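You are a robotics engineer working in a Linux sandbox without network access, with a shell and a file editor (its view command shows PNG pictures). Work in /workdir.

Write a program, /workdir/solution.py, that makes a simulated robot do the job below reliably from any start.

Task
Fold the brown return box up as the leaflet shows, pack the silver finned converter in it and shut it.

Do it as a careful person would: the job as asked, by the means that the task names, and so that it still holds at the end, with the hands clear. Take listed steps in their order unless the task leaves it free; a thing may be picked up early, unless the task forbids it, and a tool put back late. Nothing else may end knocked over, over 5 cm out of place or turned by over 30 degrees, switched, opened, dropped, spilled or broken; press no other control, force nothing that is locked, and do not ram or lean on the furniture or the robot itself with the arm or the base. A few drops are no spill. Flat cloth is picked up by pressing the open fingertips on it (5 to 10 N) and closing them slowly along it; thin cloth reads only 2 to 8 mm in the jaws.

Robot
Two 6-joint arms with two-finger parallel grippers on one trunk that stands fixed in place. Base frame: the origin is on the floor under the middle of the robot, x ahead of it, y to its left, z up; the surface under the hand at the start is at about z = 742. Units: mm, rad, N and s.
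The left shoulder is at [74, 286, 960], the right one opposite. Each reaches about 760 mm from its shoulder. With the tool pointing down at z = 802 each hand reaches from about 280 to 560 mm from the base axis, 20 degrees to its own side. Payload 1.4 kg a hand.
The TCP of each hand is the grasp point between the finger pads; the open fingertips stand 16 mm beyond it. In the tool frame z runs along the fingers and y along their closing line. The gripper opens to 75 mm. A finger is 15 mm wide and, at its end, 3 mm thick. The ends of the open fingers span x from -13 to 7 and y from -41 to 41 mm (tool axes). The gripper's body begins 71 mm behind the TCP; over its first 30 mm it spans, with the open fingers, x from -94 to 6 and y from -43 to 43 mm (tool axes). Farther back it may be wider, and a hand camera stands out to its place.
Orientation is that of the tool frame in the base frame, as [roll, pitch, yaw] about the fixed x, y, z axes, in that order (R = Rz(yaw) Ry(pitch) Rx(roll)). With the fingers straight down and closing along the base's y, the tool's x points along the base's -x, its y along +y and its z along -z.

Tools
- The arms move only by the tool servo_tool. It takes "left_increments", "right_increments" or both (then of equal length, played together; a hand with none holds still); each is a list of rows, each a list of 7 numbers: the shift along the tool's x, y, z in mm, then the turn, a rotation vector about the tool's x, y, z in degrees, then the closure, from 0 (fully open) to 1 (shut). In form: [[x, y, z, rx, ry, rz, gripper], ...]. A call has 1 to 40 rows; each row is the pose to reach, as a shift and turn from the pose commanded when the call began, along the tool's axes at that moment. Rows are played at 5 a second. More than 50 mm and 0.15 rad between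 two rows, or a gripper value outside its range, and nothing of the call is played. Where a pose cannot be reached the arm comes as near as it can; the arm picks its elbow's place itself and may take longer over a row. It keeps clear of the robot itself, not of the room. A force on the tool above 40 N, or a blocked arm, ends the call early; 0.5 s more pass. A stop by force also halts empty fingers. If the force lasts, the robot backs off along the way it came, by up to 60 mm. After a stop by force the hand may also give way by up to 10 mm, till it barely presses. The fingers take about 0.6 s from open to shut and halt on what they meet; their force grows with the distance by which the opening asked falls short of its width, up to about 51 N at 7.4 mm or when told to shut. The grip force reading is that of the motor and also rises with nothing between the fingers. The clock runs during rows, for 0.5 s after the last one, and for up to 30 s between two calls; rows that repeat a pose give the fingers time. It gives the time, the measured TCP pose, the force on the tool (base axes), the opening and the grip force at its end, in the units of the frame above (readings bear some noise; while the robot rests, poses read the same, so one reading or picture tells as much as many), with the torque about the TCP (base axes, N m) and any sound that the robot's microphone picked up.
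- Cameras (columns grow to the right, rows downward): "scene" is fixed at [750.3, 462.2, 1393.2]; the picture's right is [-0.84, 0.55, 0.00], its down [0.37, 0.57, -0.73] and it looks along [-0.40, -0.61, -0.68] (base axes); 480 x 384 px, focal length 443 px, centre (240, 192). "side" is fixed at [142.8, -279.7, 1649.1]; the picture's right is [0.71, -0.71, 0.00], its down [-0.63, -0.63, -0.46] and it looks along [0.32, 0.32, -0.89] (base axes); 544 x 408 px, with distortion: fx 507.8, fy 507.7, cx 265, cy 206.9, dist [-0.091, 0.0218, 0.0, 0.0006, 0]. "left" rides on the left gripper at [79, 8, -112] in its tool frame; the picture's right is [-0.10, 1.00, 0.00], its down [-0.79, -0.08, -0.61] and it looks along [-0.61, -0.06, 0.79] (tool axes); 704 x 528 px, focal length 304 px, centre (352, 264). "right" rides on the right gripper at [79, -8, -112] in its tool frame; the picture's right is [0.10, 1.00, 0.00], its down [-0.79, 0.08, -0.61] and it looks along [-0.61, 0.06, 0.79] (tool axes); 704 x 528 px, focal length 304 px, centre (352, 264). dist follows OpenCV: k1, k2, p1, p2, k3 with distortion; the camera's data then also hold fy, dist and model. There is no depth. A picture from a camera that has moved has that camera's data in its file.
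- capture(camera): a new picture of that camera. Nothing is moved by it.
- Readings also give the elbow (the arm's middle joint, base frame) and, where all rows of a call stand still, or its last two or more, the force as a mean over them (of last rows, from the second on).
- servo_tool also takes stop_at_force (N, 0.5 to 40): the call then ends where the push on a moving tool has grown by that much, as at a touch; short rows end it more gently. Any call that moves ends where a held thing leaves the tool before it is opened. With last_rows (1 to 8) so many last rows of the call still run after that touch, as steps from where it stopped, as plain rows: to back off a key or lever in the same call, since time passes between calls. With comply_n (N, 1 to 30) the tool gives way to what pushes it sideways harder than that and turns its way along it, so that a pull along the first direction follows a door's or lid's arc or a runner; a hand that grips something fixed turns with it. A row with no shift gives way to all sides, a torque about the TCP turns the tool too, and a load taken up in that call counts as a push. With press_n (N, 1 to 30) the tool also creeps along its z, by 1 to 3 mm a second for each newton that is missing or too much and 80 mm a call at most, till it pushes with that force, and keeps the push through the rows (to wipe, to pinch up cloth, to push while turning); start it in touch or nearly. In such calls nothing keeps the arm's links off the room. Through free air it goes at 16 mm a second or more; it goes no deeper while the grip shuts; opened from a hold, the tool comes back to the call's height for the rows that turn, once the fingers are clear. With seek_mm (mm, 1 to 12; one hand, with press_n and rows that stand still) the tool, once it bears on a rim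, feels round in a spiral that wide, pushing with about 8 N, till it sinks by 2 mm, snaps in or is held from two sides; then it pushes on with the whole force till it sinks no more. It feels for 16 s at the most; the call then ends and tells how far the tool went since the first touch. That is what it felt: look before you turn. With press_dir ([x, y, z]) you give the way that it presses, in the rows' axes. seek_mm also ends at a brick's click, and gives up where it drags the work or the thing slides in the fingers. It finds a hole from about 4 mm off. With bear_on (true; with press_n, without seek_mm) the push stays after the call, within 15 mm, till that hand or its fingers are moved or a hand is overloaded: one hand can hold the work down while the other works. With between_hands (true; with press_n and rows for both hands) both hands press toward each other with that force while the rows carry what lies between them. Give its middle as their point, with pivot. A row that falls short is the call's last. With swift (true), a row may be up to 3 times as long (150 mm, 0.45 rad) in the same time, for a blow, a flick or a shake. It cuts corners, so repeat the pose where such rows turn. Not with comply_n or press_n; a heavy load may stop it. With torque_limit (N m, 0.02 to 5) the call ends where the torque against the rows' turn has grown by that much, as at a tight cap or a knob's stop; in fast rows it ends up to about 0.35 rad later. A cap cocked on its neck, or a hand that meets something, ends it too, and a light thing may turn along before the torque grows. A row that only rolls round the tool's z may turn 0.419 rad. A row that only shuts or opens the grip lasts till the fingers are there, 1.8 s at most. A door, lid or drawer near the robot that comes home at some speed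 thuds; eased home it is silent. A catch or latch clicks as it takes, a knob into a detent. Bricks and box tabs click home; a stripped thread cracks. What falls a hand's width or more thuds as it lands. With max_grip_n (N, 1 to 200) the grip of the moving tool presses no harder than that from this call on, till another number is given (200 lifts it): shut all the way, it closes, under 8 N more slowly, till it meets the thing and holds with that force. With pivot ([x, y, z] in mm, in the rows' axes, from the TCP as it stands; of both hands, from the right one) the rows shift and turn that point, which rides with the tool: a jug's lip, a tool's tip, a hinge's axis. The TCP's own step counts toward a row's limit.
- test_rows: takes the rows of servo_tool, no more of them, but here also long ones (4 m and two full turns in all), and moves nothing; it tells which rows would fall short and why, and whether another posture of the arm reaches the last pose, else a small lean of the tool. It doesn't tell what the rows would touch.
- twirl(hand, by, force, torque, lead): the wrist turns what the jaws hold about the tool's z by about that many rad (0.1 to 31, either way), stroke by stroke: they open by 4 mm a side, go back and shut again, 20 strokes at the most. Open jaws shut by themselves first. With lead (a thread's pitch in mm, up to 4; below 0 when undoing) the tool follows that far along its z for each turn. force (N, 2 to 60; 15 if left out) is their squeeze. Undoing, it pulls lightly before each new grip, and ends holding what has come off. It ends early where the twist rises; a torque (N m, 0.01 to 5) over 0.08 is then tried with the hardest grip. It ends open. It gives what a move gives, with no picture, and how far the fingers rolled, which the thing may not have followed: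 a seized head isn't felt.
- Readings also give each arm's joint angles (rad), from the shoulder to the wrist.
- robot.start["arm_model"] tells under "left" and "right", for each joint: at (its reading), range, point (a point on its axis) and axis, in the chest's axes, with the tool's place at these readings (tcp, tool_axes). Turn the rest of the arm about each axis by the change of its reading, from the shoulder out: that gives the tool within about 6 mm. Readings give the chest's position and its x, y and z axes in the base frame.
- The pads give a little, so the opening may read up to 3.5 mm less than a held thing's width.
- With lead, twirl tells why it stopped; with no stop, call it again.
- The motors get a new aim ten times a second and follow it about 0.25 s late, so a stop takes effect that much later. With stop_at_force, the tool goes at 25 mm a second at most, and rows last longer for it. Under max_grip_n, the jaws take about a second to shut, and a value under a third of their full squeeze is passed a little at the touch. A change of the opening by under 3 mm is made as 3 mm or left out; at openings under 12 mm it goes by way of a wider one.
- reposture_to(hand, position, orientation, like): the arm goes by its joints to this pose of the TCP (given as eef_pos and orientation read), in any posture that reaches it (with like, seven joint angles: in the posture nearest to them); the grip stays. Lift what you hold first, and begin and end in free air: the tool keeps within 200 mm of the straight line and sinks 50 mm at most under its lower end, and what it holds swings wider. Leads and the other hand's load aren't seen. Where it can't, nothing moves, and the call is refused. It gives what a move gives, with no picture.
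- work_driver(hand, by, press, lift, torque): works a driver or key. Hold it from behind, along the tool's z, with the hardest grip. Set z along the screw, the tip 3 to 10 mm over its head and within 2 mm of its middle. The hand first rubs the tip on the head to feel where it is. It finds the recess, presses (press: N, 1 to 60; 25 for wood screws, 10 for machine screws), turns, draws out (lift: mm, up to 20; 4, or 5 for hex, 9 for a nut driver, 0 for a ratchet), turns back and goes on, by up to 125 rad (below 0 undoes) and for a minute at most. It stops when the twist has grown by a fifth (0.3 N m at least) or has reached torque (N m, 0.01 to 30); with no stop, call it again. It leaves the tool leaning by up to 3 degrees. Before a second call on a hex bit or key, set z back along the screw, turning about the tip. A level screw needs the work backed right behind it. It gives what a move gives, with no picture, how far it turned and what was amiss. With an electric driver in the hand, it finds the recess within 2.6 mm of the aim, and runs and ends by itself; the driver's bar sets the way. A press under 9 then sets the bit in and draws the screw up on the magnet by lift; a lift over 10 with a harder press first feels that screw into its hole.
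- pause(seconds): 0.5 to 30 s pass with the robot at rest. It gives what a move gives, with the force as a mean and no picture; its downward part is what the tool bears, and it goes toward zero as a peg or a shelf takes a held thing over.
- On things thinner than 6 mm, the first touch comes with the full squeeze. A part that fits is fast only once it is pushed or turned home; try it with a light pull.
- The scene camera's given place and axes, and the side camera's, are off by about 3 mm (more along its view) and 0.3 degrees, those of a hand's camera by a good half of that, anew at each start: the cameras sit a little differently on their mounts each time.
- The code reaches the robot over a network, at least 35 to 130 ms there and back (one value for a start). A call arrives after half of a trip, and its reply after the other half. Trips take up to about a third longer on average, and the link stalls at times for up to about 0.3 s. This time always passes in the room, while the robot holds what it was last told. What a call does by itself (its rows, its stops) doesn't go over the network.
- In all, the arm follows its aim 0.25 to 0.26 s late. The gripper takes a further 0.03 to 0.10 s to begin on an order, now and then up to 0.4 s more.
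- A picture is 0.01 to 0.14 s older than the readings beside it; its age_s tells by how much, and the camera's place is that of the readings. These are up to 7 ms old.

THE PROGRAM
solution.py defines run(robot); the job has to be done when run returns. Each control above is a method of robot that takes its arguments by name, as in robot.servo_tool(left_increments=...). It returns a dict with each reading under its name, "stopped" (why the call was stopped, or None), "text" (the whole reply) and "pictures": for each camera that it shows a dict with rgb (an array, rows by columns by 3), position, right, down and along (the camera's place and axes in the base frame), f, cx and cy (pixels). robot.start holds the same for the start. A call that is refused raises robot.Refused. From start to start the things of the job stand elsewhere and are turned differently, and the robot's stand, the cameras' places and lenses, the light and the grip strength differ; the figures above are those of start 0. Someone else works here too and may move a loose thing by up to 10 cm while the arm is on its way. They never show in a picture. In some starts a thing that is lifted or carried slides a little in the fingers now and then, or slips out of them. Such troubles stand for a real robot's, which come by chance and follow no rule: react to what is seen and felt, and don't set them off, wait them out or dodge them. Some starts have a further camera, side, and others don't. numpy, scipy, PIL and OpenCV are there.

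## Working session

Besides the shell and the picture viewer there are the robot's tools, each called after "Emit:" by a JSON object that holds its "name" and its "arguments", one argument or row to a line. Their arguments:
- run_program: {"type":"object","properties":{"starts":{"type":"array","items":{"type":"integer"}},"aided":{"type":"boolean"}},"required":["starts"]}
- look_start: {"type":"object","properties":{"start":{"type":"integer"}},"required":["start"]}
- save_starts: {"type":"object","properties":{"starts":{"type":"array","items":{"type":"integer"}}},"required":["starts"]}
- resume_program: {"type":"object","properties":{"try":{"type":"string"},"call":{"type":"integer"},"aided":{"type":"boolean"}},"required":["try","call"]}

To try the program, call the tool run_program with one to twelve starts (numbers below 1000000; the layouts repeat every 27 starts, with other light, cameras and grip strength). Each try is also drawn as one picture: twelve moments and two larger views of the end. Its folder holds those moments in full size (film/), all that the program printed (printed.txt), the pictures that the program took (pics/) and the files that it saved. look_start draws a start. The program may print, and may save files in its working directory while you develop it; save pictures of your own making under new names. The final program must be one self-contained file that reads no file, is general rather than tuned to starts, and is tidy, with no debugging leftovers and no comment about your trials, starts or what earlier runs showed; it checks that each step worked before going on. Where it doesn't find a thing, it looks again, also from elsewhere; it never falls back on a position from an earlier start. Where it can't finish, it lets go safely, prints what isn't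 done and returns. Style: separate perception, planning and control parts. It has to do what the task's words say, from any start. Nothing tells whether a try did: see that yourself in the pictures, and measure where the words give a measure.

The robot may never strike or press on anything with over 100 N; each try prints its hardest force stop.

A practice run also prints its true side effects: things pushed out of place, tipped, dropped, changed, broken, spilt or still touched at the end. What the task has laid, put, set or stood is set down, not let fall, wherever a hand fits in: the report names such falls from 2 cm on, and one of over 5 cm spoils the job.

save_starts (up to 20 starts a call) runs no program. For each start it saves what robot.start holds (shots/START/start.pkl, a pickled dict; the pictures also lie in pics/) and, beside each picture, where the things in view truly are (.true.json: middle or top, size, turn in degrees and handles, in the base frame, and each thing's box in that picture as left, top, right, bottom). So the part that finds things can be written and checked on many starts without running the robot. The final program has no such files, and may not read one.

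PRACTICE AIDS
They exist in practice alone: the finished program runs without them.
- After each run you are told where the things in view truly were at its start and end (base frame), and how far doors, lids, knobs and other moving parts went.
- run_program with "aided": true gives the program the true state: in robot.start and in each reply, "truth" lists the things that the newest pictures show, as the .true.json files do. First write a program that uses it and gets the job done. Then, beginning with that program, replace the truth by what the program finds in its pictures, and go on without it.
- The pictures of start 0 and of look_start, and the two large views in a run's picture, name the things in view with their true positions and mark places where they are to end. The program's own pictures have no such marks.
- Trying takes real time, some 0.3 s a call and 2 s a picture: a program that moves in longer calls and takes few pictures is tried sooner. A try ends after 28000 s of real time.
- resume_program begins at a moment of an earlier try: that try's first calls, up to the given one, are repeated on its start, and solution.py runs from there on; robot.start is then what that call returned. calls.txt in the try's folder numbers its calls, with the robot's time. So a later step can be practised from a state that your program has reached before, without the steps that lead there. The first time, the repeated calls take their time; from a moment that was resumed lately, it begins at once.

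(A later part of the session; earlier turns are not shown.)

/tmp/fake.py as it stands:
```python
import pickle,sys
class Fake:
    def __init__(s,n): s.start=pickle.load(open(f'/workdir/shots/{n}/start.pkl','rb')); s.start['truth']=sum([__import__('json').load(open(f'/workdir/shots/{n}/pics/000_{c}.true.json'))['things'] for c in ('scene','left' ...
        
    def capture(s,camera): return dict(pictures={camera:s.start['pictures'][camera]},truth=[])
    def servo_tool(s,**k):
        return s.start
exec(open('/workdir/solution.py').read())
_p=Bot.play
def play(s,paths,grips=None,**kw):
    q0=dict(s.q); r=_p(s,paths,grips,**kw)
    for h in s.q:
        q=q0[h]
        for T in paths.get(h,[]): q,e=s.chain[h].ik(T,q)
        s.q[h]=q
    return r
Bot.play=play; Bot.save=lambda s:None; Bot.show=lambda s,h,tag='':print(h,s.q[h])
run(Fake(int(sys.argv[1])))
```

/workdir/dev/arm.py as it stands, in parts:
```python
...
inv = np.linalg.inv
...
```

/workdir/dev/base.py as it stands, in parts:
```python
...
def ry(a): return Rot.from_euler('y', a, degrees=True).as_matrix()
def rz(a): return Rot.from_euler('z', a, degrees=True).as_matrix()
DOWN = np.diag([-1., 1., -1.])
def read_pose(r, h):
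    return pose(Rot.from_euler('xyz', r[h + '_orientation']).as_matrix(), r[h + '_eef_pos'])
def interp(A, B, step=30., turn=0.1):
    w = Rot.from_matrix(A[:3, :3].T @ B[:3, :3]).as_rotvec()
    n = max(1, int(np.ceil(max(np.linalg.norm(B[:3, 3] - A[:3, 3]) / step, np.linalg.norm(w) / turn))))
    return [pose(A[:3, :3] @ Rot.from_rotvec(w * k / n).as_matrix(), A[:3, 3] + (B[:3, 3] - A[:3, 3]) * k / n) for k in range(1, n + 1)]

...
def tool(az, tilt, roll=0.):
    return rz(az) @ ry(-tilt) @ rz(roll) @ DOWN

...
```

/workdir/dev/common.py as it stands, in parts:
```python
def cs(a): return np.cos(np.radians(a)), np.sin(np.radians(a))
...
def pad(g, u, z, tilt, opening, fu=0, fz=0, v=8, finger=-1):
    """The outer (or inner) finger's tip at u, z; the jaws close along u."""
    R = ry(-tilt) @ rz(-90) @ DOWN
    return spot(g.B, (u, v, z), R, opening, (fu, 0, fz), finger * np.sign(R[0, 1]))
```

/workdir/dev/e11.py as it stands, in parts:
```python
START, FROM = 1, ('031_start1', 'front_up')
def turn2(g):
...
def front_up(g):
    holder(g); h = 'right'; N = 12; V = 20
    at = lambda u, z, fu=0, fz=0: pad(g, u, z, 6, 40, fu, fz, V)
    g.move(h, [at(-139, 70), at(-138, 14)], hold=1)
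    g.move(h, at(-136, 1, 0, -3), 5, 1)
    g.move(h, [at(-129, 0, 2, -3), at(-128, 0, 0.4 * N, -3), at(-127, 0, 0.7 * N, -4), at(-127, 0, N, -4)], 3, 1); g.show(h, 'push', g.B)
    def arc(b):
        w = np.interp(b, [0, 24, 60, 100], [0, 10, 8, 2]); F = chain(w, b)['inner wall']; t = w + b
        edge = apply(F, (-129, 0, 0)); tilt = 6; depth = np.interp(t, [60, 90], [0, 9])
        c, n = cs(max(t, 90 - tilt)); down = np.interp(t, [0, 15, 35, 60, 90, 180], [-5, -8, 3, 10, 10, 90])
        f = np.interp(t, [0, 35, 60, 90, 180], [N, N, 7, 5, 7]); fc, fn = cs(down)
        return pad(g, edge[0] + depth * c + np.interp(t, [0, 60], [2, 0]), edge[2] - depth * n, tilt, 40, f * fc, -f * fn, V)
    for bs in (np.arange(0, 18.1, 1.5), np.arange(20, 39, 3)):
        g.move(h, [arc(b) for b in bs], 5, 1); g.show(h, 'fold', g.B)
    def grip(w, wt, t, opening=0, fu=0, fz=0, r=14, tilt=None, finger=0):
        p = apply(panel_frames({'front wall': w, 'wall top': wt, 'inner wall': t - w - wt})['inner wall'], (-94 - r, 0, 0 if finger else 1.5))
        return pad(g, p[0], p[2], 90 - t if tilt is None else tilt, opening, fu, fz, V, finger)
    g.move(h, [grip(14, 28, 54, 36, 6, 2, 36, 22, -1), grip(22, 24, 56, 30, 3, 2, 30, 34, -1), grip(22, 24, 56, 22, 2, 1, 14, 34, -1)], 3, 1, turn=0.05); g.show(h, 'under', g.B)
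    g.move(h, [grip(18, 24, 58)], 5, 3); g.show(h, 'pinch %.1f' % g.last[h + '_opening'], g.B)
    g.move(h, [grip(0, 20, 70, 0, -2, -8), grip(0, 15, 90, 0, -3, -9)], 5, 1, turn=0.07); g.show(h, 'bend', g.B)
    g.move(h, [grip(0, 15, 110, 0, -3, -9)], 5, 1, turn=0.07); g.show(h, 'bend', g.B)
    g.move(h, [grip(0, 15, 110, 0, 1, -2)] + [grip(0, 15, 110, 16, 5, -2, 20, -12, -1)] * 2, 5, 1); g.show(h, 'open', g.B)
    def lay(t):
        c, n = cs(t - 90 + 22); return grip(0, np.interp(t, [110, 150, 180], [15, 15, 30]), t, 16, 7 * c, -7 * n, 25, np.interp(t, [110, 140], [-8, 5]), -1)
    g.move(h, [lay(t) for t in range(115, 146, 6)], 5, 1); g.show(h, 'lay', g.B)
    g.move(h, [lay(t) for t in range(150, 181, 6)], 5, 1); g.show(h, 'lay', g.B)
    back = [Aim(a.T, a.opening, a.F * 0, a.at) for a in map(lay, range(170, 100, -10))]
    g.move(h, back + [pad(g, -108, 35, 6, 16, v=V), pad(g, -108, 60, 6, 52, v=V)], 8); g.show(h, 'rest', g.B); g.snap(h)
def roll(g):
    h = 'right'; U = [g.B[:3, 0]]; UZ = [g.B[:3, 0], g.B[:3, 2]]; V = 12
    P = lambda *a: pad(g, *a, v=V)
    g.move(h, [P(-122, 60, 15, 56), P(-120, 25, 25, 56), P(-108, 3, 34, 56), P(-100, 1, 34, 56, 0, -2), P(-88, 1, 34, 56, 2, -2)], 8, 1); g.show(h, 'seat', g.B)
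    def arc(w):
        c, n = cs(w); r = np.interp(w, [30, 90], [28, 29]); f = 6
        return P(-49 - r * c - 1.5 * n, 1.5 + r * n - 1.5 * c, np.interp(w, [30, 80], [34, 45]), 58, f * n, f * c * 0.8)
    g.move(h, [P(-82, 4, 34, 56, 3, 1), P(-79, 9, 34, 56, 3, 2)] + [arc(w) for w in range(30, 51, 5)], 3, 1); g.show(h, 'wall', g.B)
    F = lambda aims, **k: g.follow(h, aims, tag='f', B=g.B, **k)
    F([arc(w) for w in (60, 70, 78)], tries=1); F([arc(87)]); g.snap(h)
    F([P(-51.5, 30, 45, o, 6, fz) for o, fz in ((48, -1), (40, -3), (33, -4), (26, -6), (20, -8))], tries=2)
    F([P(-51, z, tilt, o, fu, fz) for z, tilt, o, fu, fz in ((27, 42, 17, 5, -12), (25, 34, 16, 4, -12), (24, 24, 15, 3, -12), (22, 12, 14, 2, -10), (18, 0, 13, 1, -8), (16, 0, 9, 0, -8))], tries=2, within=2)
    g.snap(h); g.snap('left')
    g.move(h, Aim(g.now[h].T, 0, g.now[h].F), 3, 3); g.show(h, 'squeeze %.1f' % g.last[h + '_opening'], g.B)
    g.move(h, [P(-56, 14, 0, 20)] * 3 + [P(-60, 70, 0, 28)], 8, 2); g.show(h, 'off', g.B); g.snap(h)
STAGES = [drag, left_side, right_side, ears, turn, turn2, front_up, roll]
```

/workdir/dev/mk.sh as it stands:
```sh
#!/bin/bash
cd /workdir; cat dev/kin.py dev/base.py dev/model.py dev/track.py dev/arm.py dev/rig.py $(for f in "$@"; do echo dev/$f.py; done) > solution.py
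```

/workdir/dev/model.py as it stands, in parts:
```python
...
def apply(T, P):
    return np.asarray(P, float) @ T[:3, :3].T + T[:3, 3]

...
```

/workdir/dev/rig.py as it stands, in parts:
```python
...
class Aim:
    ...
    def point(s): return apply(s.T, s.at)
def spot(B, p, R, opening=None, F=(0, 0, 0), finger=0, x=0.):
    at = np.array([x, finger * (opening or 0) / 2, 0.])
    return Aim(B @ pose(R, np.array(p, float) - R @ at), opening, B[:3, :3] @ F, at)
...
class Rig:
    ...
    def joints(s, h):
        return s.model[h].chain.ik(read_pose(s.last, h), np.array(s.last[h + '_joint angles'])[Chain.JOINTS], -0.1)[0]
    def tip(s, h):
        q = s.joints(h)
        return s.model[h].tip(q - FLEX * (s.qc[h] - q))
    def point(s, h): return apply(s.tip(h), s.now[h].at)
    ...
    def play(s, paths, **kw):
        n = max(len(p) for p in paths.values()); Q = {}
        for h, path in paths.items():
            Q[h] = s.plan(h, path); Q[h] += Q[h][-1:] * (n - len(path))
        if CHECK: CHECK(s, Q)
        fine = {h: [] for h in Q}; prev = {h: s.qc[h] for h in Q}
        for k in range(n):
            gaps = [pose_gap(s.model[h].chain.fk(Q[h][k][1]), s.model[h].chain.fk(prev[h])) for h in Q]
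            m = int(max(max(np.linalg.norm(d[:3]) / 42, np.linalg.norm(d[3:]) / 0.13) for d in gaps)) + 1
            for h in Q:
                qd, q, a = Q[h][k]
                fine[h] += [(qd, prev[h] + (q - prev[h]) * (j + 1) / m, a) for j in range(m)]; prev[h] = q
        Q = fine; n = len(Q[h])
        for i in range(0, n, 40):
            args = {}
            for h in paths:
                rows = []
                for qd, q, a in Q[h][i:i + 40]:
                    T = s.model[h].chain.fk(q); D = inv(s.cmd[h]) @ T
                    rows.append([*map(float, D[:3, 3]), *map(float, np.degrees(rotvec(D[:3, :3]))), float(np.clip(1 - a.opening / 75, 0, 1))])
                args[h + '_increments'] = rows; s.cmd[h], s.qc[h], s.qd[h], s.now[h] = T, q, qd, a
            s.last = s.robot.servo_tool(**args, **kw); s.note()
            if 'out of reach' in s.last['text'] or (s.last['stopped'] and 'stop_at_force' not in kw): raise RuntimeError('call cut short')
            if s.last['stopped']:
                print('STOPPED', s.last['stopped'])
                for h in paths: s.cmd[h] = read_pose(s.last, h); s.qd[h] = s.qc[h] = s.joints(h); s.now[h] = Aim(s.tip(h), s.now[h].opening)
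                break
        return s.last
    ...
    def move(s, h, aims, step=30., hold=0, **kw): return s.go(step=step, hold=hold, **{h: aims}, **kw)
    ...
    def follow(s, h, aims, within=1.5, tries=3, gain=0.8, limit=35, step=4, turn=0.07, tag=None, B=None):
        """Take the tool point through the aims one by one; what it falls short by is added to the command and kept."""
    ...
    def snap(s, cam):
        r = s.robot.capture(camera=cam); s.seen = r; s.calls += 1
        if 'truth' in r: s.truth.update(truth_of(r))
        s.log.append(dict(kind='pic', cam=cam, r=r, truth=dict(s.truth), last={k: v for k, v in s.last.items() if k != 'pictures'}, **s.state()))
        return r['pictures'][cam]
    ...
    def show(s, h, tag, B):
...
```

View /workdir/v/a.png

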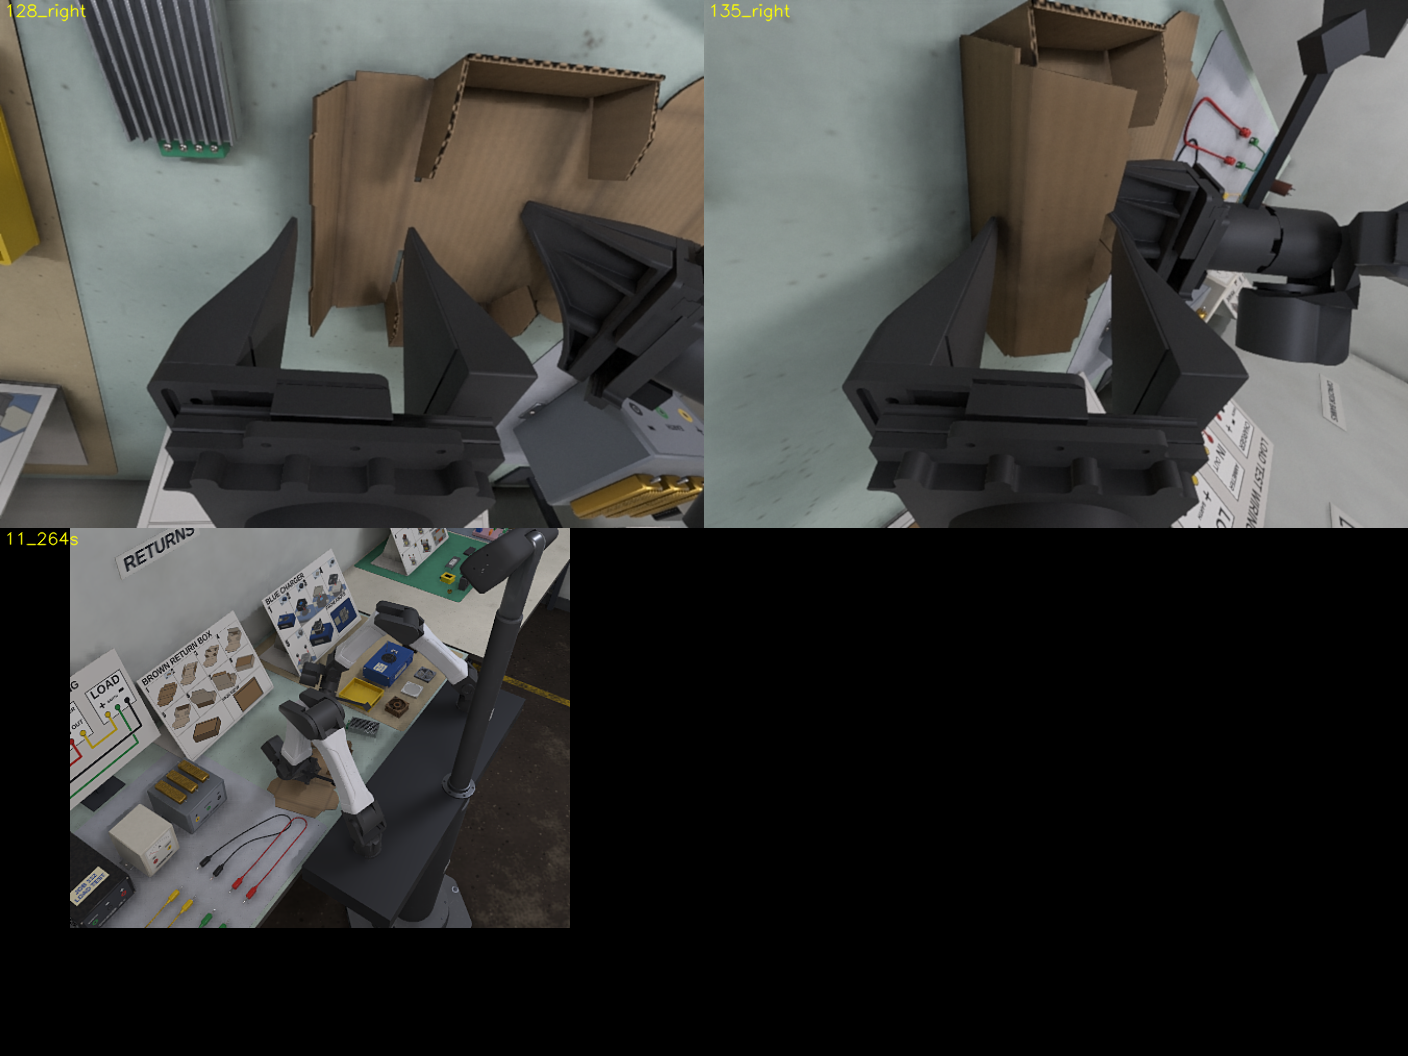

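```bash
cd /workdir; python3 - <<'E'
s=open('/workdir/dev/rig.py').read()
s=s.replace("""            if 'out of reach' in s.last['text'] or""","""            if s.last['stopped'] and 'held thing' in s.last['stopped']:
                k = i + int(s.last['stopped'].split('row ')[1].split()[0]) - 1
                for h in paths: s.cmd[h] = read_pose(s.last, h); s.qc[h] = s.joints(h); s.qd[h] = Q[h][k][0]
                print('  slipped'); return s.play({h: [a for _, _, a in Q[h][k:]] for h in paths}, **kw)
            if 'out of reach' in s.last['text'] or""")
open('/workdir/dev/rig.py','w').write(s)
s=open('/workdir/dev/e11.py').read()
s=s.replace("('031_start1', 'front_up')","('031_start1', 'turn2')")
a=s.index("    g.move(h, [grip(0, 15, 110, 0, 1, -2)]"); b=s.index("    back = [")
s=s[:a]+'''    g.move(h, [grip(0, 30, 110, 0, 1, -2, 20)] + [grip(0, 30, 110, 16, 4, 1, 24, -12, -1), grip(0, 30, 110, 16, 5, 0, 28, -10, -1)], 3, 1); g.show(h, 'open', g.B)
    def lay(t):
        c, n = cs(t - 90 + 12); return grip(0, 35, t, 16, 7.5 * c, -7.5 * n, 28, np.interp(t, [110, 140], [-8, 3]), -1)
    g.follow(h, [lay(t) for t in (115, 125, 135, 150, 165)], tries=1, tag='lay', B=g.B)
    g.move(h, pad(g, -66, 5, 3, 16, 0, -10, V), 4, 1); g.show(h, 'lay', g.B); g.bias[h] *= 0
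'''+s[b:]
s=s.replace("P(-51.5, 30, 45, o, 6, fz) for o, fz in ((48, -1), (40, -3), (33, -4), (26, -6), (20, -8))","P(-51.5, 29, 45, o, 4.5, fz) for o, fz in ((36, -1), (28, -4), (21, -8))")
s=s.replace("P(-122, 60, 15, 56), P(-120, 25, 25, 56), P(-108, 3, 34, 56)","P(-112, 25, 25, 56), P(-106, 3, 34, 56)")
open('/workdir/dev/e11.py','w').write(s)
E
dev/mk.sh cal common e11 main; python3 dev/fake.py 1 2>&1 | grep -E '!!|==|Error' | tail -3
```

```text
== turn2 call 77 t=201
== front_up call 97 t=242
== roll call 128 t=275
```

Emit:
{"name": "resume_program", "arguments": {
  "try": "031_start1",
  "call": 77,
  "aided": true
}}

```text
start 1: the program ran to its end; ended at 288 s after 50 calls; force stops 0; side effects: pk box is still touched; pk box front is still touched; pk box roll is still touched; pk box inner is still touched; picture: runs/034_start1/film.png
truly, at the start (base frame, mm): brown return box middle [386.0, 92.0, 741.0], turned -77.0 degrees; silver finned converter middle [328.0, -132.0, 752.0], turned 17.0 degrees; brown return box inside top [387.0, 93.0, 743.0], turned -77.0 degrees; brown return box left side middle [364.0, 191.0, 741.0], turned to 0.0 degrees (shut 90.0, open 0.0); brown return box left front ear middle [296.0, 175.0, 741.0], turned to -0.0 degrees (shut 90.0, open 0.0); brown return box right front ear middle [340.0, -21.0, 741.0], turned to -0.0 degrees (shut 90.0, open 0.0); brown return box left back ear middle [430.0, 205.0, 741.0], turned to 0.0 degrees (shut 90.0, open 0.0); brown return box front wall middle [319.0, 77.0, 741.0], turned to -0.0 degrees (shut 90.0, open 0.0); brown return box wall top middle [297.0, 73.0, 741.0], turned to -0.0 degrees (shut 90.0, open 0.0); brown return box back wall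 middle [452.0, 107.0, 741.0], turned to 0.0 degrees (shut 90.0, open 0.0); brown return box inner wall middle [276.0, 68.0, 741.0], turned to 0.0 degrees (shut 90.0, open 0.0); brown return box right side middle [408.0, -6.0, 741.0], turned to 0.0 degrees (shut 90.0, open 0.0); brown return box left lid wing middle [497.0, 209.0, 741.0], turned to 0.0 degrees (shut 90.0, open 0.0); brown return box lid middle [514.0, 121.0, 741.0], turned to 0.0 degrees (shut 90.0, open 0.0); burnt fan middle [279.0, -280.0, 754.0], turned -96.0 degrees; tray middle [410.0, -260.0, 754.0], turned -90.0 degrees
truly, at the end (base frame, mm): brown return box middle [369.0, 59.0, 753.0], turned 15.0 degrees; silver finned converter middle [328.0, -132.0, 752.0], turned 17.0 degrees; brown return box inside top [369.0, 61.0, 754.0], turned 15.0 degrees; brown return box inner wall middle [377.0, 29.0, 803.0], turned to 116.3 degrees (shut 90.0, open 0.0); brown return box wall top middle [382.0, 12.0, 806.0], turned to -7.6 degrees (shut 90.0, open 0.0); brown return box back wall middle [352.0, 124.0, 741.0], turned to 13.8 degrees (shut 90.0, open 0.0); brown return box front wall middle [382.0, 13.0, 783.0], turned to 75.7 degrees (shut 90.0, open 0.0); brown return box left back ear middle [294.0, 96.0, 762.0], turned to 75.9 degrees (shut 90.0, open 0.0); brown return box left front ear middle [314.0, 16.0, 782.0], turned to 120.6 degrees (shut 90.0, open 0.0); brown return box right back ear middle [417.0, 127.0, 762.0], turned to 78.5 degrees (shut 90.0, open 0.0); brown return box right front ear middle [440.0, 51.0, 781.0], turned to 127.3 degrees (shut 90.0, open 0.0); brown return box left side middle [287.0, 42.0, 771.0], turned to 81.3 degrees (shut 90.0, open 0.0); brown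 return box lid middle [336.0, 185.0, 742.0], turned to 0.9 degrees (shut 90.0, open 0.0); brown return box right side middle [450.0, 85.0, 771.0], turned to 81.2 degrees (shut 90.0, open 0.0); brown return box left lid wing middle [248.0, 164.0, 743.0], turned to 0.6 degrees (shut 90.0, open 0.0); brown return box right lid wing middle [423.0, 210.0, 743.0], turned to 0.6 degrees (shut 90.0, open 0.0)
truly, parts that move: brown return box left side turns from 90 (shut) to 0 (open) degrees: 0 at the start, 0 to 90.5 on the way, 81.3 at the end; brown return box left front ear turns from 90 (shut) to 0 (open) degrees: -0 at the start, -0 to 143.7 on the way, 120.6 at the end; brown return box right front ear turns from 90 (shut) to 0 (open) degrees: -0 at the start, -0 to 152.7 on the way, 127.3 at the end; brown return box left back ear turns from 90 (shut) to 0 (open) degrees: 0 at the start, 0 to 76 on the way, 75.9 at the end; brown return box front wall turns from 90 (shut) to 0 (open) degrees: -0 at the start, -0.3 to 91.2 on the way, 75.7 at the end; brown return box wall top turns from 90 (shut) to 0 (open) degrees: -0 at the start, -22.3 to 41.8 on the way, -7.6 at the end; brown return box back wall turns from 90 (shut) to 0 (open) degrees: 0 at the start, 0 to 13.8 on the way, 13.8 at the end; brown return box inner wall turns from 90 (shut) to 0 (open) degrees: 0 at the start, -0.1 to 124.2 on the way, 116.3 at the end
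hold l 38.7 13.3 -0.1 F -0.2 0.4 -26.3 |ls=70 rs=66 lfe=84 rfe=84 lbe=76 rbe=78| 369 56 105 0
push r -126.8 20.0 1.0 F 11.6 0.1 -3.1 || 
fold r -123.7 19.5 22.1 F 11.6 0.2 1.5 |fw=8 wt=9 iw=8| 369 57 105 0
fold r -115.2 19.5 37.9 F 9.2 -0.0 -1.8 |fw=14 wt=18 iw=14| 
under r -99.5 18.5 36.6 F 2.9 0.1 -0.9 |fw=17 wt=34 iw=6| 
pinch 2.2 r -98.7 18.2 35.2 F 1.0 0.0 -1.9 || 
bend r -93.2 17.8 26.5 F -3.2 -0.1 -12.1 |fw=-0 wt=38 iw=51| 
bend r -87.2 17.8 24.4 F -3.7 -0.2 -10.3 |wt=31 iw=78| 
open r -83.4 20.2 30.9 F 5.0 0.1 0.1 |fw=18 wt=35 iw=58| 
lay k0 o17 r -82.5 20.4 25.3 F 6.2 0.2 -2.3 |fw=10 wt=42 iw=69| 
lay k0 o17 r -82.6 20.0 25.2 F 6.1 0.5 -2.4 || 
lay k0 o17 r -83.2 20.0 24.0 F 6.2 0.7 -2.9 |fw=8| 
lay k0 o17 r -84.1 20.1 21.1 F 5.9 0.8 -4.1 |fw=4 iw=72| 
lay k0 o17 r -84.5 20.2 18.4 F 5.7 1.0 -5.6 |fw=-0 iw=76| 
lay r -91.7 22.7 4.8 F 3.4 0.5 -10.7 |wt=30 iw=62| 
rest r -110.6 22.3 55.8 F 0.2 -0.0 2.5 |fw=7 wt=21 iw=40| 
== front_up call 97 t=255
seat r -87.1 10.1 2.0 F 1.8 0.3 -1.6 || 
wall r -67.3 11.1 26.4 F 5.1 -0.2 1.7 |fw=52| 
f k0 o59 r -60.6 10.9 29.0 F 4.8 -0.0 1.8 |fw=65| 
f k0 o59 r -55.6 11.2 31.3 F 4.8 -0.1 1.2 |fw=75| 
f k0 o59 r -53.5 10.9 32.0 F 4.2 0.2 0.6 |fw=79| 
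f k0 o59 r -52.9 11.2 30.4 F 4.6 0.3 -0.1 || 
f k1 o38 r -64.2 11.9 24.6 F 9.2 -0.2 -3.6 |fw=51 bw=1 iw=86| 
f k1 o34 r -59.4 12.2 28.1 F 12.7 -0.5 -9.5 |rfe=86 fw=58 wt=-20 iw=122| 
f k1 o34 r -55.9 12.4 31.0 F 15.8 -1.1 -15.7 |rfe=89 fw=59| 
f k1 o34 r -52.3 12.7 33.3 F 17.8 -1.6 -22.9 |rs=67 lfe=90 rfe=95 fw=62 iw=123| 369 58 105 0
f k1 o34 r -48.0 12.6 34.7 F 15.0 -1.5 -25.4 |ls=71 rs=69 lfe=102 rfe=107 fw=69 wt=-22| 
f k1 o34 r -44.2 12.1 34.7 F 10.6 -1.6 -27.7 |ls=74 rs=73 lfe=114 rfe=120 fw=76 iw=124| 
f k1 o34 r -39.7 12.1 34.3 F 4.6 -1.8 -25.8 |ls=81 rs=81 lfe=129 rfe=136 fw=85| 
f k1 o34 r -36.2 12.2 33.4 F -1.1 -2.2 -23.6 |ls=90 rs=93 lfe=143 rfe=152 fw=91 wt=-20 iw=122| 
f k1 o34 r -36.7 10.7 33.5 F -2.3 -2.2 -23.5 |lfe=142 rfe=151 wt=-19| 
squeeze 34.2 r -32.2 10.8 34.1 F -2.0 -2.2 -23.4 |fw=90| 370 58 105 0
off r -45.5 10.6 53.6 F -3.0 -0.3 5.4 |ls=81 rs=81 lfe=121 rfe=127 fw=76 bw=14 wt=-8 iw=116| 369 59 105 14
== roll call 127 t=288
```

```bash
cd /workdir; python3 - <<'E'
s=open('/workdir/dev/e11.py').read()
a=s.index("    def lay(t)"); b=s.index("    back = [")
s=s[:a]+'''    def lay(t, f=0):
        c, n = cs(t - 90 + 16); a, b = cs(t)
        return pad(g, -92.5 - 29 * a - 1.5 * b, 6 + 29 * b - 1.5 * a, np.interp(t, [110, 140], [-8, 3]), 16, f * c, -f * n, V)
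    t, f = 106, 7.5
    for _ in range(16):
        g.move(h, lay(min(t + 10, 176), f), 3); u, _, z = apply(inv(g.B), g.point(h)); now = np.degrees(np.arctan2(z - 6, -92.5 - u)) % 360 + 3
        f += 1.2 if now - t < 4 else -0.5 if now - t > 12 else 0; t = now; g.show(h, 'lay %.0f %.1f' % (t, f), g.B)
        if t > 168: break
    g.move(h, pad(g, -65, 6, 3, 16, 0, -10, V), 4, 1); g.show(h, 'lay', g.B)
'''+s[b:]
s=s.replace("front_up, roll]","front_up]")
open('/workdir/dev/e11.py','w').write(s)
E
dev/mk.sh cal common e11 main; python3 dev/fake.py 1 2>&1 | grep -E '!!|==|Error' | tail -2
```

```text
== turn2 call 77 t=201
== front_up call 94 t=238
```

Emit:
{"name": "resume_program", "arguments": {
  "try": "031_start1",
  "call": 77,
  "aided": true
}}

```text
start 1: the program ran to its end; ended at 262 s after 32 calls; force stops 0; side effects: pk box is still touched; picture: runs/035_start1/film.png
truly, at the start (base frame, mm): brown return box middle [386.0, 92.0, 741.0], turned -77.0 degrees; silver finned converter middle [328.0, -132.0, 752.0], turned 17.0 degrees; brown return box inside top [387.0, 93.0, 743.0], turned -77.0 degrees; brown return box left side middle [364.0, 191.0, 741.0], turned to 0.0 degrees (shut 90.0, open 0.0); brown return box left front ear middle [296.0, 175.0, 741.0], turned to -0.0 degrees (shut 90.0, open 0.0); brown return box right front ear middle [340.0, -21.0, 741.0], turned to -0.0 degrees (shut 90.0, open 0.0); brown return box left back ear middle [430.0, 205.0, 741.0], turned to 0.0 degrees (shut 90.0, open 0.0); brown return box front wall middle [319.0, 77.0, 741.0], turned to -0.0 degrees (shut 90.0, open 0.0); brown return box wall top middle [297.0, 73.0, 741.0], turned to -0.0 degrees (shut 90.0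, open 0.0); brown return box back wall middle [452.0, 107.0, 741.0], turned to 0.0 degrees (shut 90.0, open 0.0); brown return box inner wall middle [276.0, 68.0, 741.0], turned to 0.0 degrees (shut 90.0, open 0.0); brown return box right side middle [408.0, -6.0, 741.0], turned to 0.0 degrees (shut 90.0, open 0.0); brown return box left lid wing middle [497.0, 209.0, 741.0], turned to 0.0 degrees (shut 90.0, open 0.0); brown return box lid middle [514.0, 121.0, 741.0], turned to 0.0 degrees (shut 90.0, open 0.0); burnt fan middle [279.0, -280.0, 754.0], turned -96.0 degrees; tray middle [410.0, -260.0, 754.0], turned -90.0 degrees
truly, at the end (base frame, mm): brown return box middle [368.0, 61.0, 741.0], turned 15.0 degrees; silver finned converter middle [328.0, -132.0, 752.0], turned 17.0 degrees; brown return box inside top [368.0, 62.0, 743.0], turned 15.0 degrees; brown return box back wall middle [351.0, 127.0, 742.0], turned to 0.5 degrees (shut 90.0, open 0.0); brown return box inner wall middle [392.0, -30.0, 768.0], turned to 59.0 degrees (shut 90.0, open 0.0); brown return box left back ear middle [290.0, 93.0, 766.0], turned to 75.9 degrees (shut 90.0, open 0.0); brown return box wall top middle [391.0, -27.0, 748.0], turned to 21.8 degrees (shut 90.0, open 0.0); brown return box left front ear middle [316.0, -2.0, 767.0], turned to 84.3 degrees (shut 90.0, open 0.0); brown return box front wall middle [385.0, -5.0, 744.0], turned to 7.1 degrees (shut 90.0, open 0.0); brown return box right back ear middle [423.0, 126.0, 767.0], turned to 78.5 degrees (shut 90.0, open 0.0); brown return box left side middle [283.0, 38.0, 759.0], turned to 69.8 degrees (shut 90.0, open 0.0); brown return box lid middle [335.0, 188.0, 743.0], turned to 0.4 degrees (shut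 90.0, open 0.0); brown return box right front ear middle [446.0, 31.0, 768.0], turned to 84.4 degrees (shut 90.0, open 0.0); brown return box right side middle [455.0, 83.0, 759.0], turned to 65.8 degrees (shut 90.0, open 0.0); brown return box left lid wing middle [248.0, 167.0, 743.0], turned to 0.6 degrees (shut 90.0, open 0.0); brown return box right lid wing middle [422.0, 212.0, 743.0], turned to 0.6 degrees (shut 90.0, open 0.0)
truly, parts that move: brown return box left side turns from 90 (shut) to 0 (open) degrees: 0 at the start, 0 to 70 on the way, 69.8 at the end; brown return box left front ear turns from 90 (shut) to 0 (open) degrees: -0 at the start, -0 to 84.4 on the way, 84.3 at the end; brown return box right front ear turns from 90 (shut) to 0 (open) degrees: -0 at the start, -0 to 84.5 on the way, 84.4 at the end; brown return box left back ear turns from 90 (shut) to 0 (open) degrees: 0 at the start, 0 to 76 on the way, 75.9 at the end; brown return box front wall turns from 90 (shut) to 0 (open) degrees: -0 at the start, -0.5 to 18.1 on the way, 7.1 at the end; brown return box wall top turns from 90 (shut) to 0 (open) degrees: -0 at the start, -0 to 42.3 on the way, 21.8 at the end; brown return box back wall turns from 90 (shut) to 0 (open) degrees: 0 at the start, 0 to 0.7 on the way, 0.5 at the end; brown return box inner wall turns from 90 (shut) to 0 (open) degrees: 0 at the start, 0 to 106.2 on the way, 59 at the end
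hold l 38.7 13.3 -0.1 F -0.2 0.4 -26.3 |ls=70 rs=66 lfe=84 rfe=84 lbe=76 rbe=78| 369 56 105 0
push r -127.1 19.6 0.9 F 11.6 0.0 -3.5 || 
fold r -123.1 19.2 22.7 F 11.5 0.1 0.9 |fw=8 wt=9 iw=8| 369 57 105 0
fold r -115.7 19.2 36.8 F 9.2 -0.0 -1.3 |fw=13 wt=17 iw=14| 
under r -99.2 17.8 39.2 F 3.6 -0.2 -2.2 |fw=17 wt=36 iw=7| 
pinch 2.0 r -99.3 17.8 35.4 F 1.2 0.1 -1.9 |fw=14| 
bend r -93.2 17.0 28.4 F -3.4 -0.2 -12.7 |fw=-0 iw=51| 
bend r -86.2 17.1 26.7 F -4.1 -0.3 -11.6 |wt=31 iw=78| 
open r -83.9 20.0 30.5 F 5.2 0.3 0.1 |fw=18 wt=36 iw=56| 
lay 117 7.5 r -83.6 20.1 25.9 F 6.2 0.2 -3.4 |fw=11 wt=41 iw=65| 
lay 115 8.7 r -86.4 20.3 21.2 F 6.2 0.4 -3.4 |fw=4| 
lay 117 9.9 r -86.0 20.3 20.8 F 6.7 0.5 -2.6 |iw=67| 
lay 122 9.9 r -85.4 20.2 19.0 F 7.3 0.5 -3.6 |fw=2 wt=42 iw=71| 
lay 122 11.1 r -86.0 20.0 17.6 F 7.0 0.6 -4.6 |fw=-0| 
lay 127 11.1 r -84.9 20.3 17.4 F 7.3 0.5 -5.8 |iw=76| 
lay 126 12.3 r -84.8 20.0 17.8 F 6.6 0.5 -6.5 || 
lay 128 13.5 r -84.5 20.4 17.3 F 7.1 0.5 -7.3 |iw=78| 
lay 137 13.5 r -82.7 20.3 16.3 F 7.2 0.5 -9.0 |iw=87| 
lay 135 14.7 r -83.3 20.4 16.2 F 5.8 0.6 -10.6 |wt=40 iw=89| 
lay 136 15.9 r -83.3 20.6 15.9 F 6.4 0.6 -11.0 |wt=37 iw=92| 
lay 136 17.1 r -83.1 20.4 16.0 F 6.5 0.6 -12.4 |wt=36 iw=93| 
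lay 137 18.3 r -83.1 20.4 15.7 F 6.8 0.6 -13.5 |wt=34 iw=96| 
lay 138 19.5 r -83.1 20.6 15.4 F 6.8 0.6 -14.9 |wt=31 iw=99| 
lay 138 20.7 r -83.0 20.8 15.5 F 6.7 0.6 -16.2 |wt=29 iw=102| 
lay 140 21.9 r -83.0 20.4 14.9 F 7.1 0.6 -17.4 |wt=25 iw=106| 
lay r -83.7 20.5 14.7 F 2.4 0.3 -13.4 |wt=23| 
  slipped
rest r -104.9 22.0 55.7 F -0.8 -0.1 2.4 |fw=7 wt=22 iw=59| 368 61 105 0
== front_up call 109 t=262
```

```bash
cd /workdir; python3 - <<'E'
s=open('/workdir/dev/e11.py').read()
a=s.index("    g.move(h, [grip(0, 30, 110, 0, 1, -2, 20)]"); b=s.index("    back = [")
s=s[:a]+'''    u, _, z = apply(inv(g.B), g.point(h)); r = np.hypot(u + 93, z - 5)
    def lay(t, f=0, tilt=None, opening=48):
        c, n = cs(t - 90 + 14); a, b = cs(t)
        return pad(g, -92.5 - r * a - 1.5 * b, 6 + r * b - 1.5 * a, np.interp(t, [110, 140], [-6, 6]) if tilt is None else tilt, opening, f * c, -f * n, V)
    g.move(h, [lay(110, 7, -20, 0), lay(112, 7, -16, 14), lay(113, 7, -6)], 3, 1); g.show(h, 'open', g.B)
    t, f = 112, 8.5
    for _ in range(12):
        g.move(h, lay(min(t + 12, 176), f), 3); u, _, z = apply(inv(g.B), g.point(h)); now = np.degrees(np.arctan2(z - 6, -92.5 - u)) % 360 + 3
        f += 1.2 if now - t < 4 else -0.5 if now - t > 14 else 0; t = now; g.show(h, 'lay %.0f %.1f' % (t, f), g.B)
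        if t > 168: break
    g.move(h, pad(g, -92 + r, 6, 6, 48, 0, -12, V), 4, 1); g.show(h, 'lay', g.B)
'''+s[b:]
s=s.replace("front_up]","front_up, roll]").replace("pad(g, -108, 35, 6, 16, v=V)","pad(g, -108, 35, 6, 52, v=V)").replace("r=14, tilt=None, finger=0","r=17, tilt=None, finger=0").replace("22, 2, 1, 14, 34, -1)","22, 2, 1, 17, 34, -1)")
open('/workdir/dev/e11.py','w').write(s)
E
dev/mk.sh cal common e11 main; python3 dev/fake.py 1 2>&1 | grep -E '!!|==|Error' | tail -2
```

```text
== front_up call 93 t=236
== roll call 124 t=269
```

Emit:
{"name": "resume_program", "arguments": {
  "try": "031_start1",
  "call": 77,
  "aided": true
}}

```text
start 1: the program ran to its end; ended at 285 s after 49 calls; force stops 0; side effects: pk box is still touched; picture: runs/036_start1/film.png
truly, at the start (base frame, mm): brown return box middle [386.0, 92.0, 741.0], turned -77.0 degrees; silver finned converter middle [328.0, -132.0, 752.0], turned 17.0 degrees; brown return box inside top [387.0, 93.0, 743.0], turned -77.0 degrees; brown return box left side middle [364.0, 191.0, 741.0], turned to 0.0 degrees (shut 90.0, open 0.0); brown return box left front ear middle [296.0, 175.0, 741.0], turned to -0.0 degrees (shut 90.0, open 0.0); brown return box right front ear middle [340.0, -21.0, 741.0], turned to -0.0 degrees (shut 90.0, open 0.0); brown return box left back ear middle [430.0, 205.0, 741.0], turned to 0.0 degrees (shut 90.0, open 0.0); brown return box front wall middle [319.0, 77.0, 741.0], turned to -0.0 degrees (shut 90.0, open 0.0); brown return box wall top middle [297.0, 73.0, 741.0], turned to -0.0 degrees (shut 90.0, open 0.0); brown return box back wall middle [452.0, 107.0, 741.0], turned to 0.0 degrees (shut 90.0, open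 0.0); brown return box inner wall middle [276.0, 68.0, 741.0], turned to 0.0 degrees (shut 90.0, open 0.0); brown return box right side middle [408.0, -6.0, 741.0], turned to 0.0 degrees (shut 90.0, open 0.0); brown return box left lid wing middle [497.0, 209.0, 741.0], turned to 0.0 degrees (shut 90.0, open 0.0); brown return box lid middle [514.0, 121.0, 741.0], turned to 0.0 degrees (shut 90.0, open 0.0); burnt fan middle [279.0, -280.0, 754.0], turned -96.0 degrees; tray middle [410.0, -260.0, 754.0], turned -90.0 degrees
truly, at the end (base frame, mm): brown return box middle [370.0, 57.0, 741.0], turned 15.0 degrees; silver finned converter middle [328.0, -132.0, 752.0], turned 17.0 degrees; brown return box inside top [369.0, 58.0, 743.0], turned 15.0 degrees; brown return box back wall middle [352.0, 123.0, 742.0], turned to 1.0 degrees (shut 90.0, open 0.0); brown return box inner wall middle [384.0, 3.0, 788.0], turned to 78.7 degrees (shut 90.0, open 0.0); brown return box wall top middle [388.0, -12.0, 776.0], turned to 19.4 degrees (shut 90.0, open 0.0); brown return box left back ear middle [291.0, 89.0, 766.0], turned to 75.9 degrees (shut 90.0, open 0.0); brown return box front wall middle [385.0, -1.0, 757.0], turned to 55.7 degrees (shut 90.0, open 0.0); brown return box left front ear middle [318.0, -7.0, 767.0], turned to 83.0 degrees (shut 90.0, open 0.0); brown return box right back ear middle [423.0, 123.0, 767.0], turned to 78.5 degrees (shut 90.0, open 0.0); brown return box lid middle [336.0, 184.0, 743.0], turned to 0.2 degrees (shut 90.0, open 0.0); brown return box left side middle [284.0, 34.0, 759.0], turned to 69.9 degrees (shut 90.0, open 0.0); brown return box right front ear middle [446.0, 28.0, 768.0], turned to 84.8 degrees (shut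 90.0, open 0.0); brown return box right side middle [455.0, 79.0, 759.0], turned to 69.0 degrees (shut 90.0, open 0.0); brown return box left lid wing middle [248.0, 163.0, 743.0], turned to 0.6 degrees (shut 90.0, open 0.0); brown return box right lid wing middle [423.0, 209.0, 743.0], turned to 0.6 degrees (shut 90.0, open 0.0)
truly, parts that move: brown return box left side turns from 90 (shut) to 0 (open) degrees: 0 at the start, 0 to 75.6 on the way, 69.9 at the end; brown return box left front ear turns from 90 (shut) to 0 (open) degrees: -0 at the start, -0 to 114.4 on the way, 83 at the end; brown return box right front ear turns from 90 (shut) to 0 (open) degrees: -0 at the start, -0 to 122.7 on the way, 84.8 at the end; brown return box left back ear turns from 90 (shut) to 0 (open) degrees: 0 at the start, 0 to 76 on the way, 75.9 at the end; brown return box front wall turns from 90 (shut) to 0 (open) degrees: -0 at the start, -0.3 to 96.2 on the way, 55.7 at the end; brown return box wall top turns from 90 (shut) to 0 (open) degrees: -0 at the start, -0 to 37 on the way, 19.4 at the end; brown return box back wall turns from 90 (shut) to 0 (open) degrees: 0 at the start, 0 to 1.2 on the way, 1 at the end; brown return box inner wall turns from 90 (shut) to 0 (open) degrees: 0 at the start, 0 to 150.4 on the way, 78.7 at the end
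hold l 39.0 12.6 0.2 F -0.8 0.4 -26.9 |ls=70 rs=66 lfe=84 rfe=84 lbe=76 rbe=78| 369 56 105 0
push r -127.1 20.2 1.0 F 11.6 0.0 -3.3 || 
fold r -123.8 19.8 21.9 F 11.7 0.1 1.1 |fw=8 wt=9 iw=8| 369 57 105 0
fold r -117.0 19.8 36.2 F 9.2 0.0 -0.5 |fw=14 wt=15 iw=13| 
under r -101.1 19.3 40.0 F 3.4 -0.3 -1.8 |fw=18 wt=33 iw=7| 
pinch 2.0 r -99.7 19.1 37.6 F 0.9 -0.1 -1.6 |fw=17 iw=8| 
bend r -93.5 18.5 29.4 F -3.3 -0.1 -11.5 |fw=-0 iw=55| 
bend r -86.4 18.4 27.3 F -3.6 -0.2 -10.0 |wt=27 iw=82| 
open r -73.1 19.1 22.2 F 4.1 0.1 -1.8 |fw=4 wt=37 iw=106| 
lay 160 8.0 r -67.8 19.0 16.4 F 3.9 0.1 -2.3 |iw=125| 
lay 181 7.5 r -69.1 17.7 7.0 F -0.8 0.2 -7.6 |fw=-0 wt=32 iw=149| 
lay r -68.5 18.2 7.1 F 0.2 0.0 -13.4 |wt=30 iw=150| 
rest r -109.1 22.9 55.9 F 0.2 -0.1 2.2 |fw=5 wt=19 iw=81| 369 56 105 0
== front_up call 94 t=251
seat r -88.6 10.1 1.7 F 1.8 0.4 -1.6 || 
wall r -68.5 10.8 27.3 F 5.6 -0.2 1.1 |fw=51| 
f k0 o59 r -61.2 10.8 30.6 F 5.3 -0.1 1.1 |fw=65 iw=79| 
f k0 o59 r -55.0 10.5 32.6 F 4.5 0.2 0.4 |rfe=96 fw=77 wt=17 iw=75| 369 57 105 0
f k0 o59 r -53.4 10.5 32.9 F 4.7 0.2 -0.5 |lfe=88 rfe=99 fw=80 iw=74| 
f k2 o59 r -52.7 11.0 28.4 F 4.7 0.8 -1.0 |lfe=87 rfe=98| 
f k1 o36 r -51.8 12.4 27.0 F 2.9 0.8 -0.4 |rfe=94 fw=82 bw=1 wt=15 iw=71| 
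f k1 o29 r -50.6 12.7 30.3 F 2.5 0.7 -3.8 |rfe=97 fw=84 wt=12 iw=75| 
f k1 o22 r -49.6 13.1 33.0 F 2.9 0.1 -10.1 |rs=67 lfe=91 rfe=101 fw=87 wt=10 iw=77| 
f k1 o18 r -45.7 13.3 34.9 F 3.7 -0.6 -17.3 |ls=71 rs=69 lfe=101 rfe=111 fw=93 wt=8| 
f k1 o17 r -44.3 13.6 36.1 F 3.9 -1.3 -21.9 |ls=72 rs=70 lfe=105 rfe=115 fw=95 wt=12 iw=74| 
f k1 o16 r -44.1 13.7 38.7 F 4.2 -1.8 -25.7 |rs=72 lfe=108 rfe=118 wt=18 iw=67| 
f k1 o15 r -44.2 13.8 41.8 F 2.8 -2.1 -27.3 |ls=74 rs=73 lfe=112 rfe=121 fw=96 wt=24 iw=62| 
f k1 o12 r -43.2 13.5 45.4 F -0.1 -2.3 -27.6 |rs=74 lfe=113 rfe=123 wt=25| 
f k1 o10 r -40.7 13.3 45.8 F -0.6 -2.4 -29.2 |ls=75 iw=63| 
squeeze 0.0 r -37.1 12.3 47.9 F -0.0 -2.3 -29.9 |rs=75 lfe=114 wt=28 iw=60| 370 57 105 0
off r -59.8 13.0 66.7 F -0.0 -0.3 0.1 |ls=70 rs=69 lfe=83 rfe=85 fw=56 wt=19 iw=79| 
== roll call 126 t=285
```

```bash
cd /workdir
grep -h "left side turns" runs/0[12]*/printed.txt 2>/dev/null | head -3; grep -h "^top" runs/021_start1/printed.txt
cat > dev/e12.py <<'E'
START, FROM = 1, ('023_start1', 'turn')
def bars(g, u, z, opening, f=0, tilt=46, v=0):
    """Flare edges down and level, tips towards the front; u, z of the flare's corner at the tip."""
    return spot(g.B, (u, v, z), tool(180, tilt, 180), opening, (0, 0, -f), x=-5)
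def square(g):
    h = 'left'
    g.move(h, [bars(g, 0, 110, 75), bars(g, -12, 60, 75)], hold=1); g.show(h, 'over', g.B); g.snap(h); g.snap('right')
    for z, f in ((48, 0), (44, 2), (42, 6)):
        g.move(h, bars(g, -12, z, 75, f), 3, 1); g.show(h, 'down', g.B)
    g.snap('right')
    for o, z in ((68, 39), (62, 36), (56, 32), (50, 28)):
        g.move(h, bars(g, -12, z, o, 8), 3, 2); g.show(h, 'close %.0f' % g.last[h + '_opening'], g.B)
    g.snap(h); g.snap('right')
    g.move(h, bars(g, 0, 28, 52, 12), 3, 2); g.show(h, 'back', g.B); g.snap('right')
def look(g):
    g.move('right', spot(g.B, (-110, -20, 60), ry(-35) @ rz(-20) @ DOWN, 75))
STAGES = [drag, left_side, right_side, ears, turn, look, square]
E
dev/mk.sh cal common e12 main; python3 dev/fake.py 1 2>&1 | grep -E '!!|==|Error' | tail -4
```

```text
top l -1.1 61.4 20.6 F 0.0 -3.7 -4.9 |ls=135 lfe=-2 lbe=-2| 
top r -1.0 -60.7 23.2 F -0.0 2.8 -4.3 |rs=134| 
top l -41.7 51.9 35.3 F -0.1 0.0 0.2 || 391 82 -3 0
   !! call 62 {'hands': 14}
== turn call 69 t=191
== look call 70 t=192
== square call 85 t=209
```

Emit:
{"name": "resume_program", "arguments": {
  "try": "023_start1",
  "call": 69,
  "aided": true
}}

```text
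start 1: the program ran to its end; ended at 219 s after 16 calls; force stops 0; side effects: pk box lid is still touched; picture: runs/037_start1/film.png
truly, at the start (base frame, mm): brown return box middle [386.0, 92.0, 741.0], turned -77.0 degrees; silver finned converter middle [328.0, -132.0, 752.0], turned 17.0 degrees; brown return box inside top [387.0, 93.0, 743.0], turned -77.0 degrees; brown return box left side middle [364.0, 191.0, 741.0], turned to 0.0 degrees (shut 90.0, open 0.0); brown return box left front ear middle [296.0, 175.0, 741.0], turned to -0.0 degrees (shut 90.0, open 0.0); brown return box right front ear middle [340.0, -21.0, 741.0], turned to -0.0 degrees (shut 90.0, open 0.0); brown return box left back ear middle [430.0, 205.0, 741.0], turned to 0.0 degrees (shut 90.0, open 0.0); brown return box front wall middle [319.0, 77.0, 741.0], turned to -0.0 degrees (shut 90.0, open 0.0); brown return box wall top middle [297.0, 73.0, 741.0], turned to -0.0 degrees (shut 90.0, open 0.0); brown return box back wall middle [452.0, 107.0, 741.0], turned to 0.0 degrees (shut 90.0, open 0.0); brown return box inner wall middle [276.0, 68.0, 741.0], turned to 0.0 degrees (shut 90.0, open 0.0); brown return box right side middle [408.0, -6.0, 741.0], turned to 0.0 degrees (shut 90.0, open 0.0); brown return box left lid wing middle [497.0, 209.0, 741.0], turned to 0.0 degrees (shut 90.0, open 0.0); brown return box lid middle [514.0, 121.0, 741.0], turned to 0.0 degrees (shut 90.0, open 0.0); burnt fan middle [279.0, -280.0, 754.0], turned -96.0 degrees; tray middle [410.0, -260.0, 754.0], turned -90.0 degrees
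truly, at the end (base frame, mm): brown return box middle [369.0, 62.0, 742.0], turned -6.0 degrees; silver finned converter middle [328.0, -132.0, 752.0], turned 17.0 degrees; brown return box inside top [370.0, 63.0, 743.0], turned -6.0 degrees; brown return box back wall middle [377.0, 130.0, 742.0], turned to -0.2 degrees (shut 90.0, open 0.0); brown return box right back ear middle [446.0, 110.0, 766.0], turned to 61.6 degrees (shut 90.0, open 0.0); brown return box right front ear middle [431.0, 7.0, 768.0], turned to 84.5 degrees (shut 90.0, open 0.0); brown return box left back ear middle [306.0, 126.0, 767.0], turned to 59.5 degrees (shut 90.0, open 0.0); brown return box right side middle [458.0, 52.0, 759.0], turned to 68.0 degrees (shut 90.0, open 0.0); brown return box inner wall middle [357.0, -50.0, 743.0], turned to -0.0 degrees (shut 90.0, open 0.0); brown return box wall top middle [360.0, -28.0, 742.0], turned to -0.0 degrees (shut 90.0, open 0.0); brown return box front wall middle [362.0, -6.0, 742.0], turned to 0.5 degrees (shut 90.0, open 0.0); brown return box left side middle [282.0, 71.0, 761.0], turned to 69.8 degrees (shut 90.0, open 0.0); brown return box left front ear middle [299.0, 21.0, 768.0], turned to 84.4 degrees (shut 90.0, open 0.0); brown return box lid middle [383.0, 192.0, 742.0], turned to 0.7 degrees (shut 90.0, open 0.0); brown return box right lid wing middle [473.0, 185.0, 742.0], turned to 0.7 degrees (shut 90.0, open 0.0); brown return box left lid wing middle [294.0, 204.0, 743.0], turned to 0.6 degrees (shut 90.0, open 0.0)
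truly, parts that move: brown return box left side turns from 90 (shut) to 0 (open) degrees: 0 at the start, 0 to 92.4 on the way, 69.8 at the end; brown return box left front ear turns from 90 (shut) to 0 (open) degrees: -0 at the start, -0 to 84.4 on the way, 84.4 at the end; brown return box right front ear turns from 90 (shut) to 0 (open) degrees: -0 at the start, -0 to 84.5 on the way, 84.5 at the end; brown return box left back ear turns from 90 (shut) to 0 (open) degrees: 0 at the start, 0 to 76 on the way, 59.5 at the end; brown return box front wall turns from 90 (shut) to 0 (open) degrees: -0 at the start, -0 to 0.8 on the way, 0.5 at the end; brown return box wall top turns from 90 (shut) to 0 (open) degrees: -0 at the start, -0 to -0 on the way, -0 at the end; brown return box back wall turns from 90 (shut) to 0 (open) degrees: 0 at the start, -0.2 to 1.2 on the way, -0.2 at the end; brown return box inner wall turns from 90 (shut) to 0 (open) degrees: 0 at the start, 0 to 0 on the way, -0 at the end
== look call 70 t=202
over l -11.7 -0.4 64.2 F -0.9 -0.1 -0.8 |ls=70 rs=66 lfe=84 rfe=84 lbe=76 rbe=79| 388 72 90 0
down l -11.1 0.8 48.9 F -0.9 -0.3 -0.6 || 
down l -9.3 2.6 36.0 F 0.3 0.0 -0.3 |ls=71| 
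down l -6.8 1.2 34.3 F -0.8 0.2 -4.4 |ls=73 lbe=74 rbe=76| 
close 68 l -0.5 4.7 18.0 F -1.0 0.2 -3.7 |ls=92 rs=68 lbe=58 rbe=55 bw=1 l=1| 371 62 84 1
close 62 l 0.2 5.7 16.4 F -1.7 -0.1 -4.1 |rbe=59| 370 62 84 1
close 56 l 1.8 6.8 9.2 F -1.5 0.1 -3.4 |ls=70 lbe=59 rbe=62 bw=-0| 370 62 84 0
close 50 l 2.1 5.7 8.4 F -2.3 -0.0 -3.7 || 369 62 84 0
back l 6.1 9.4 5.5 F 3.4 0.1 -2.7 || 
== square call 85 t=219
```

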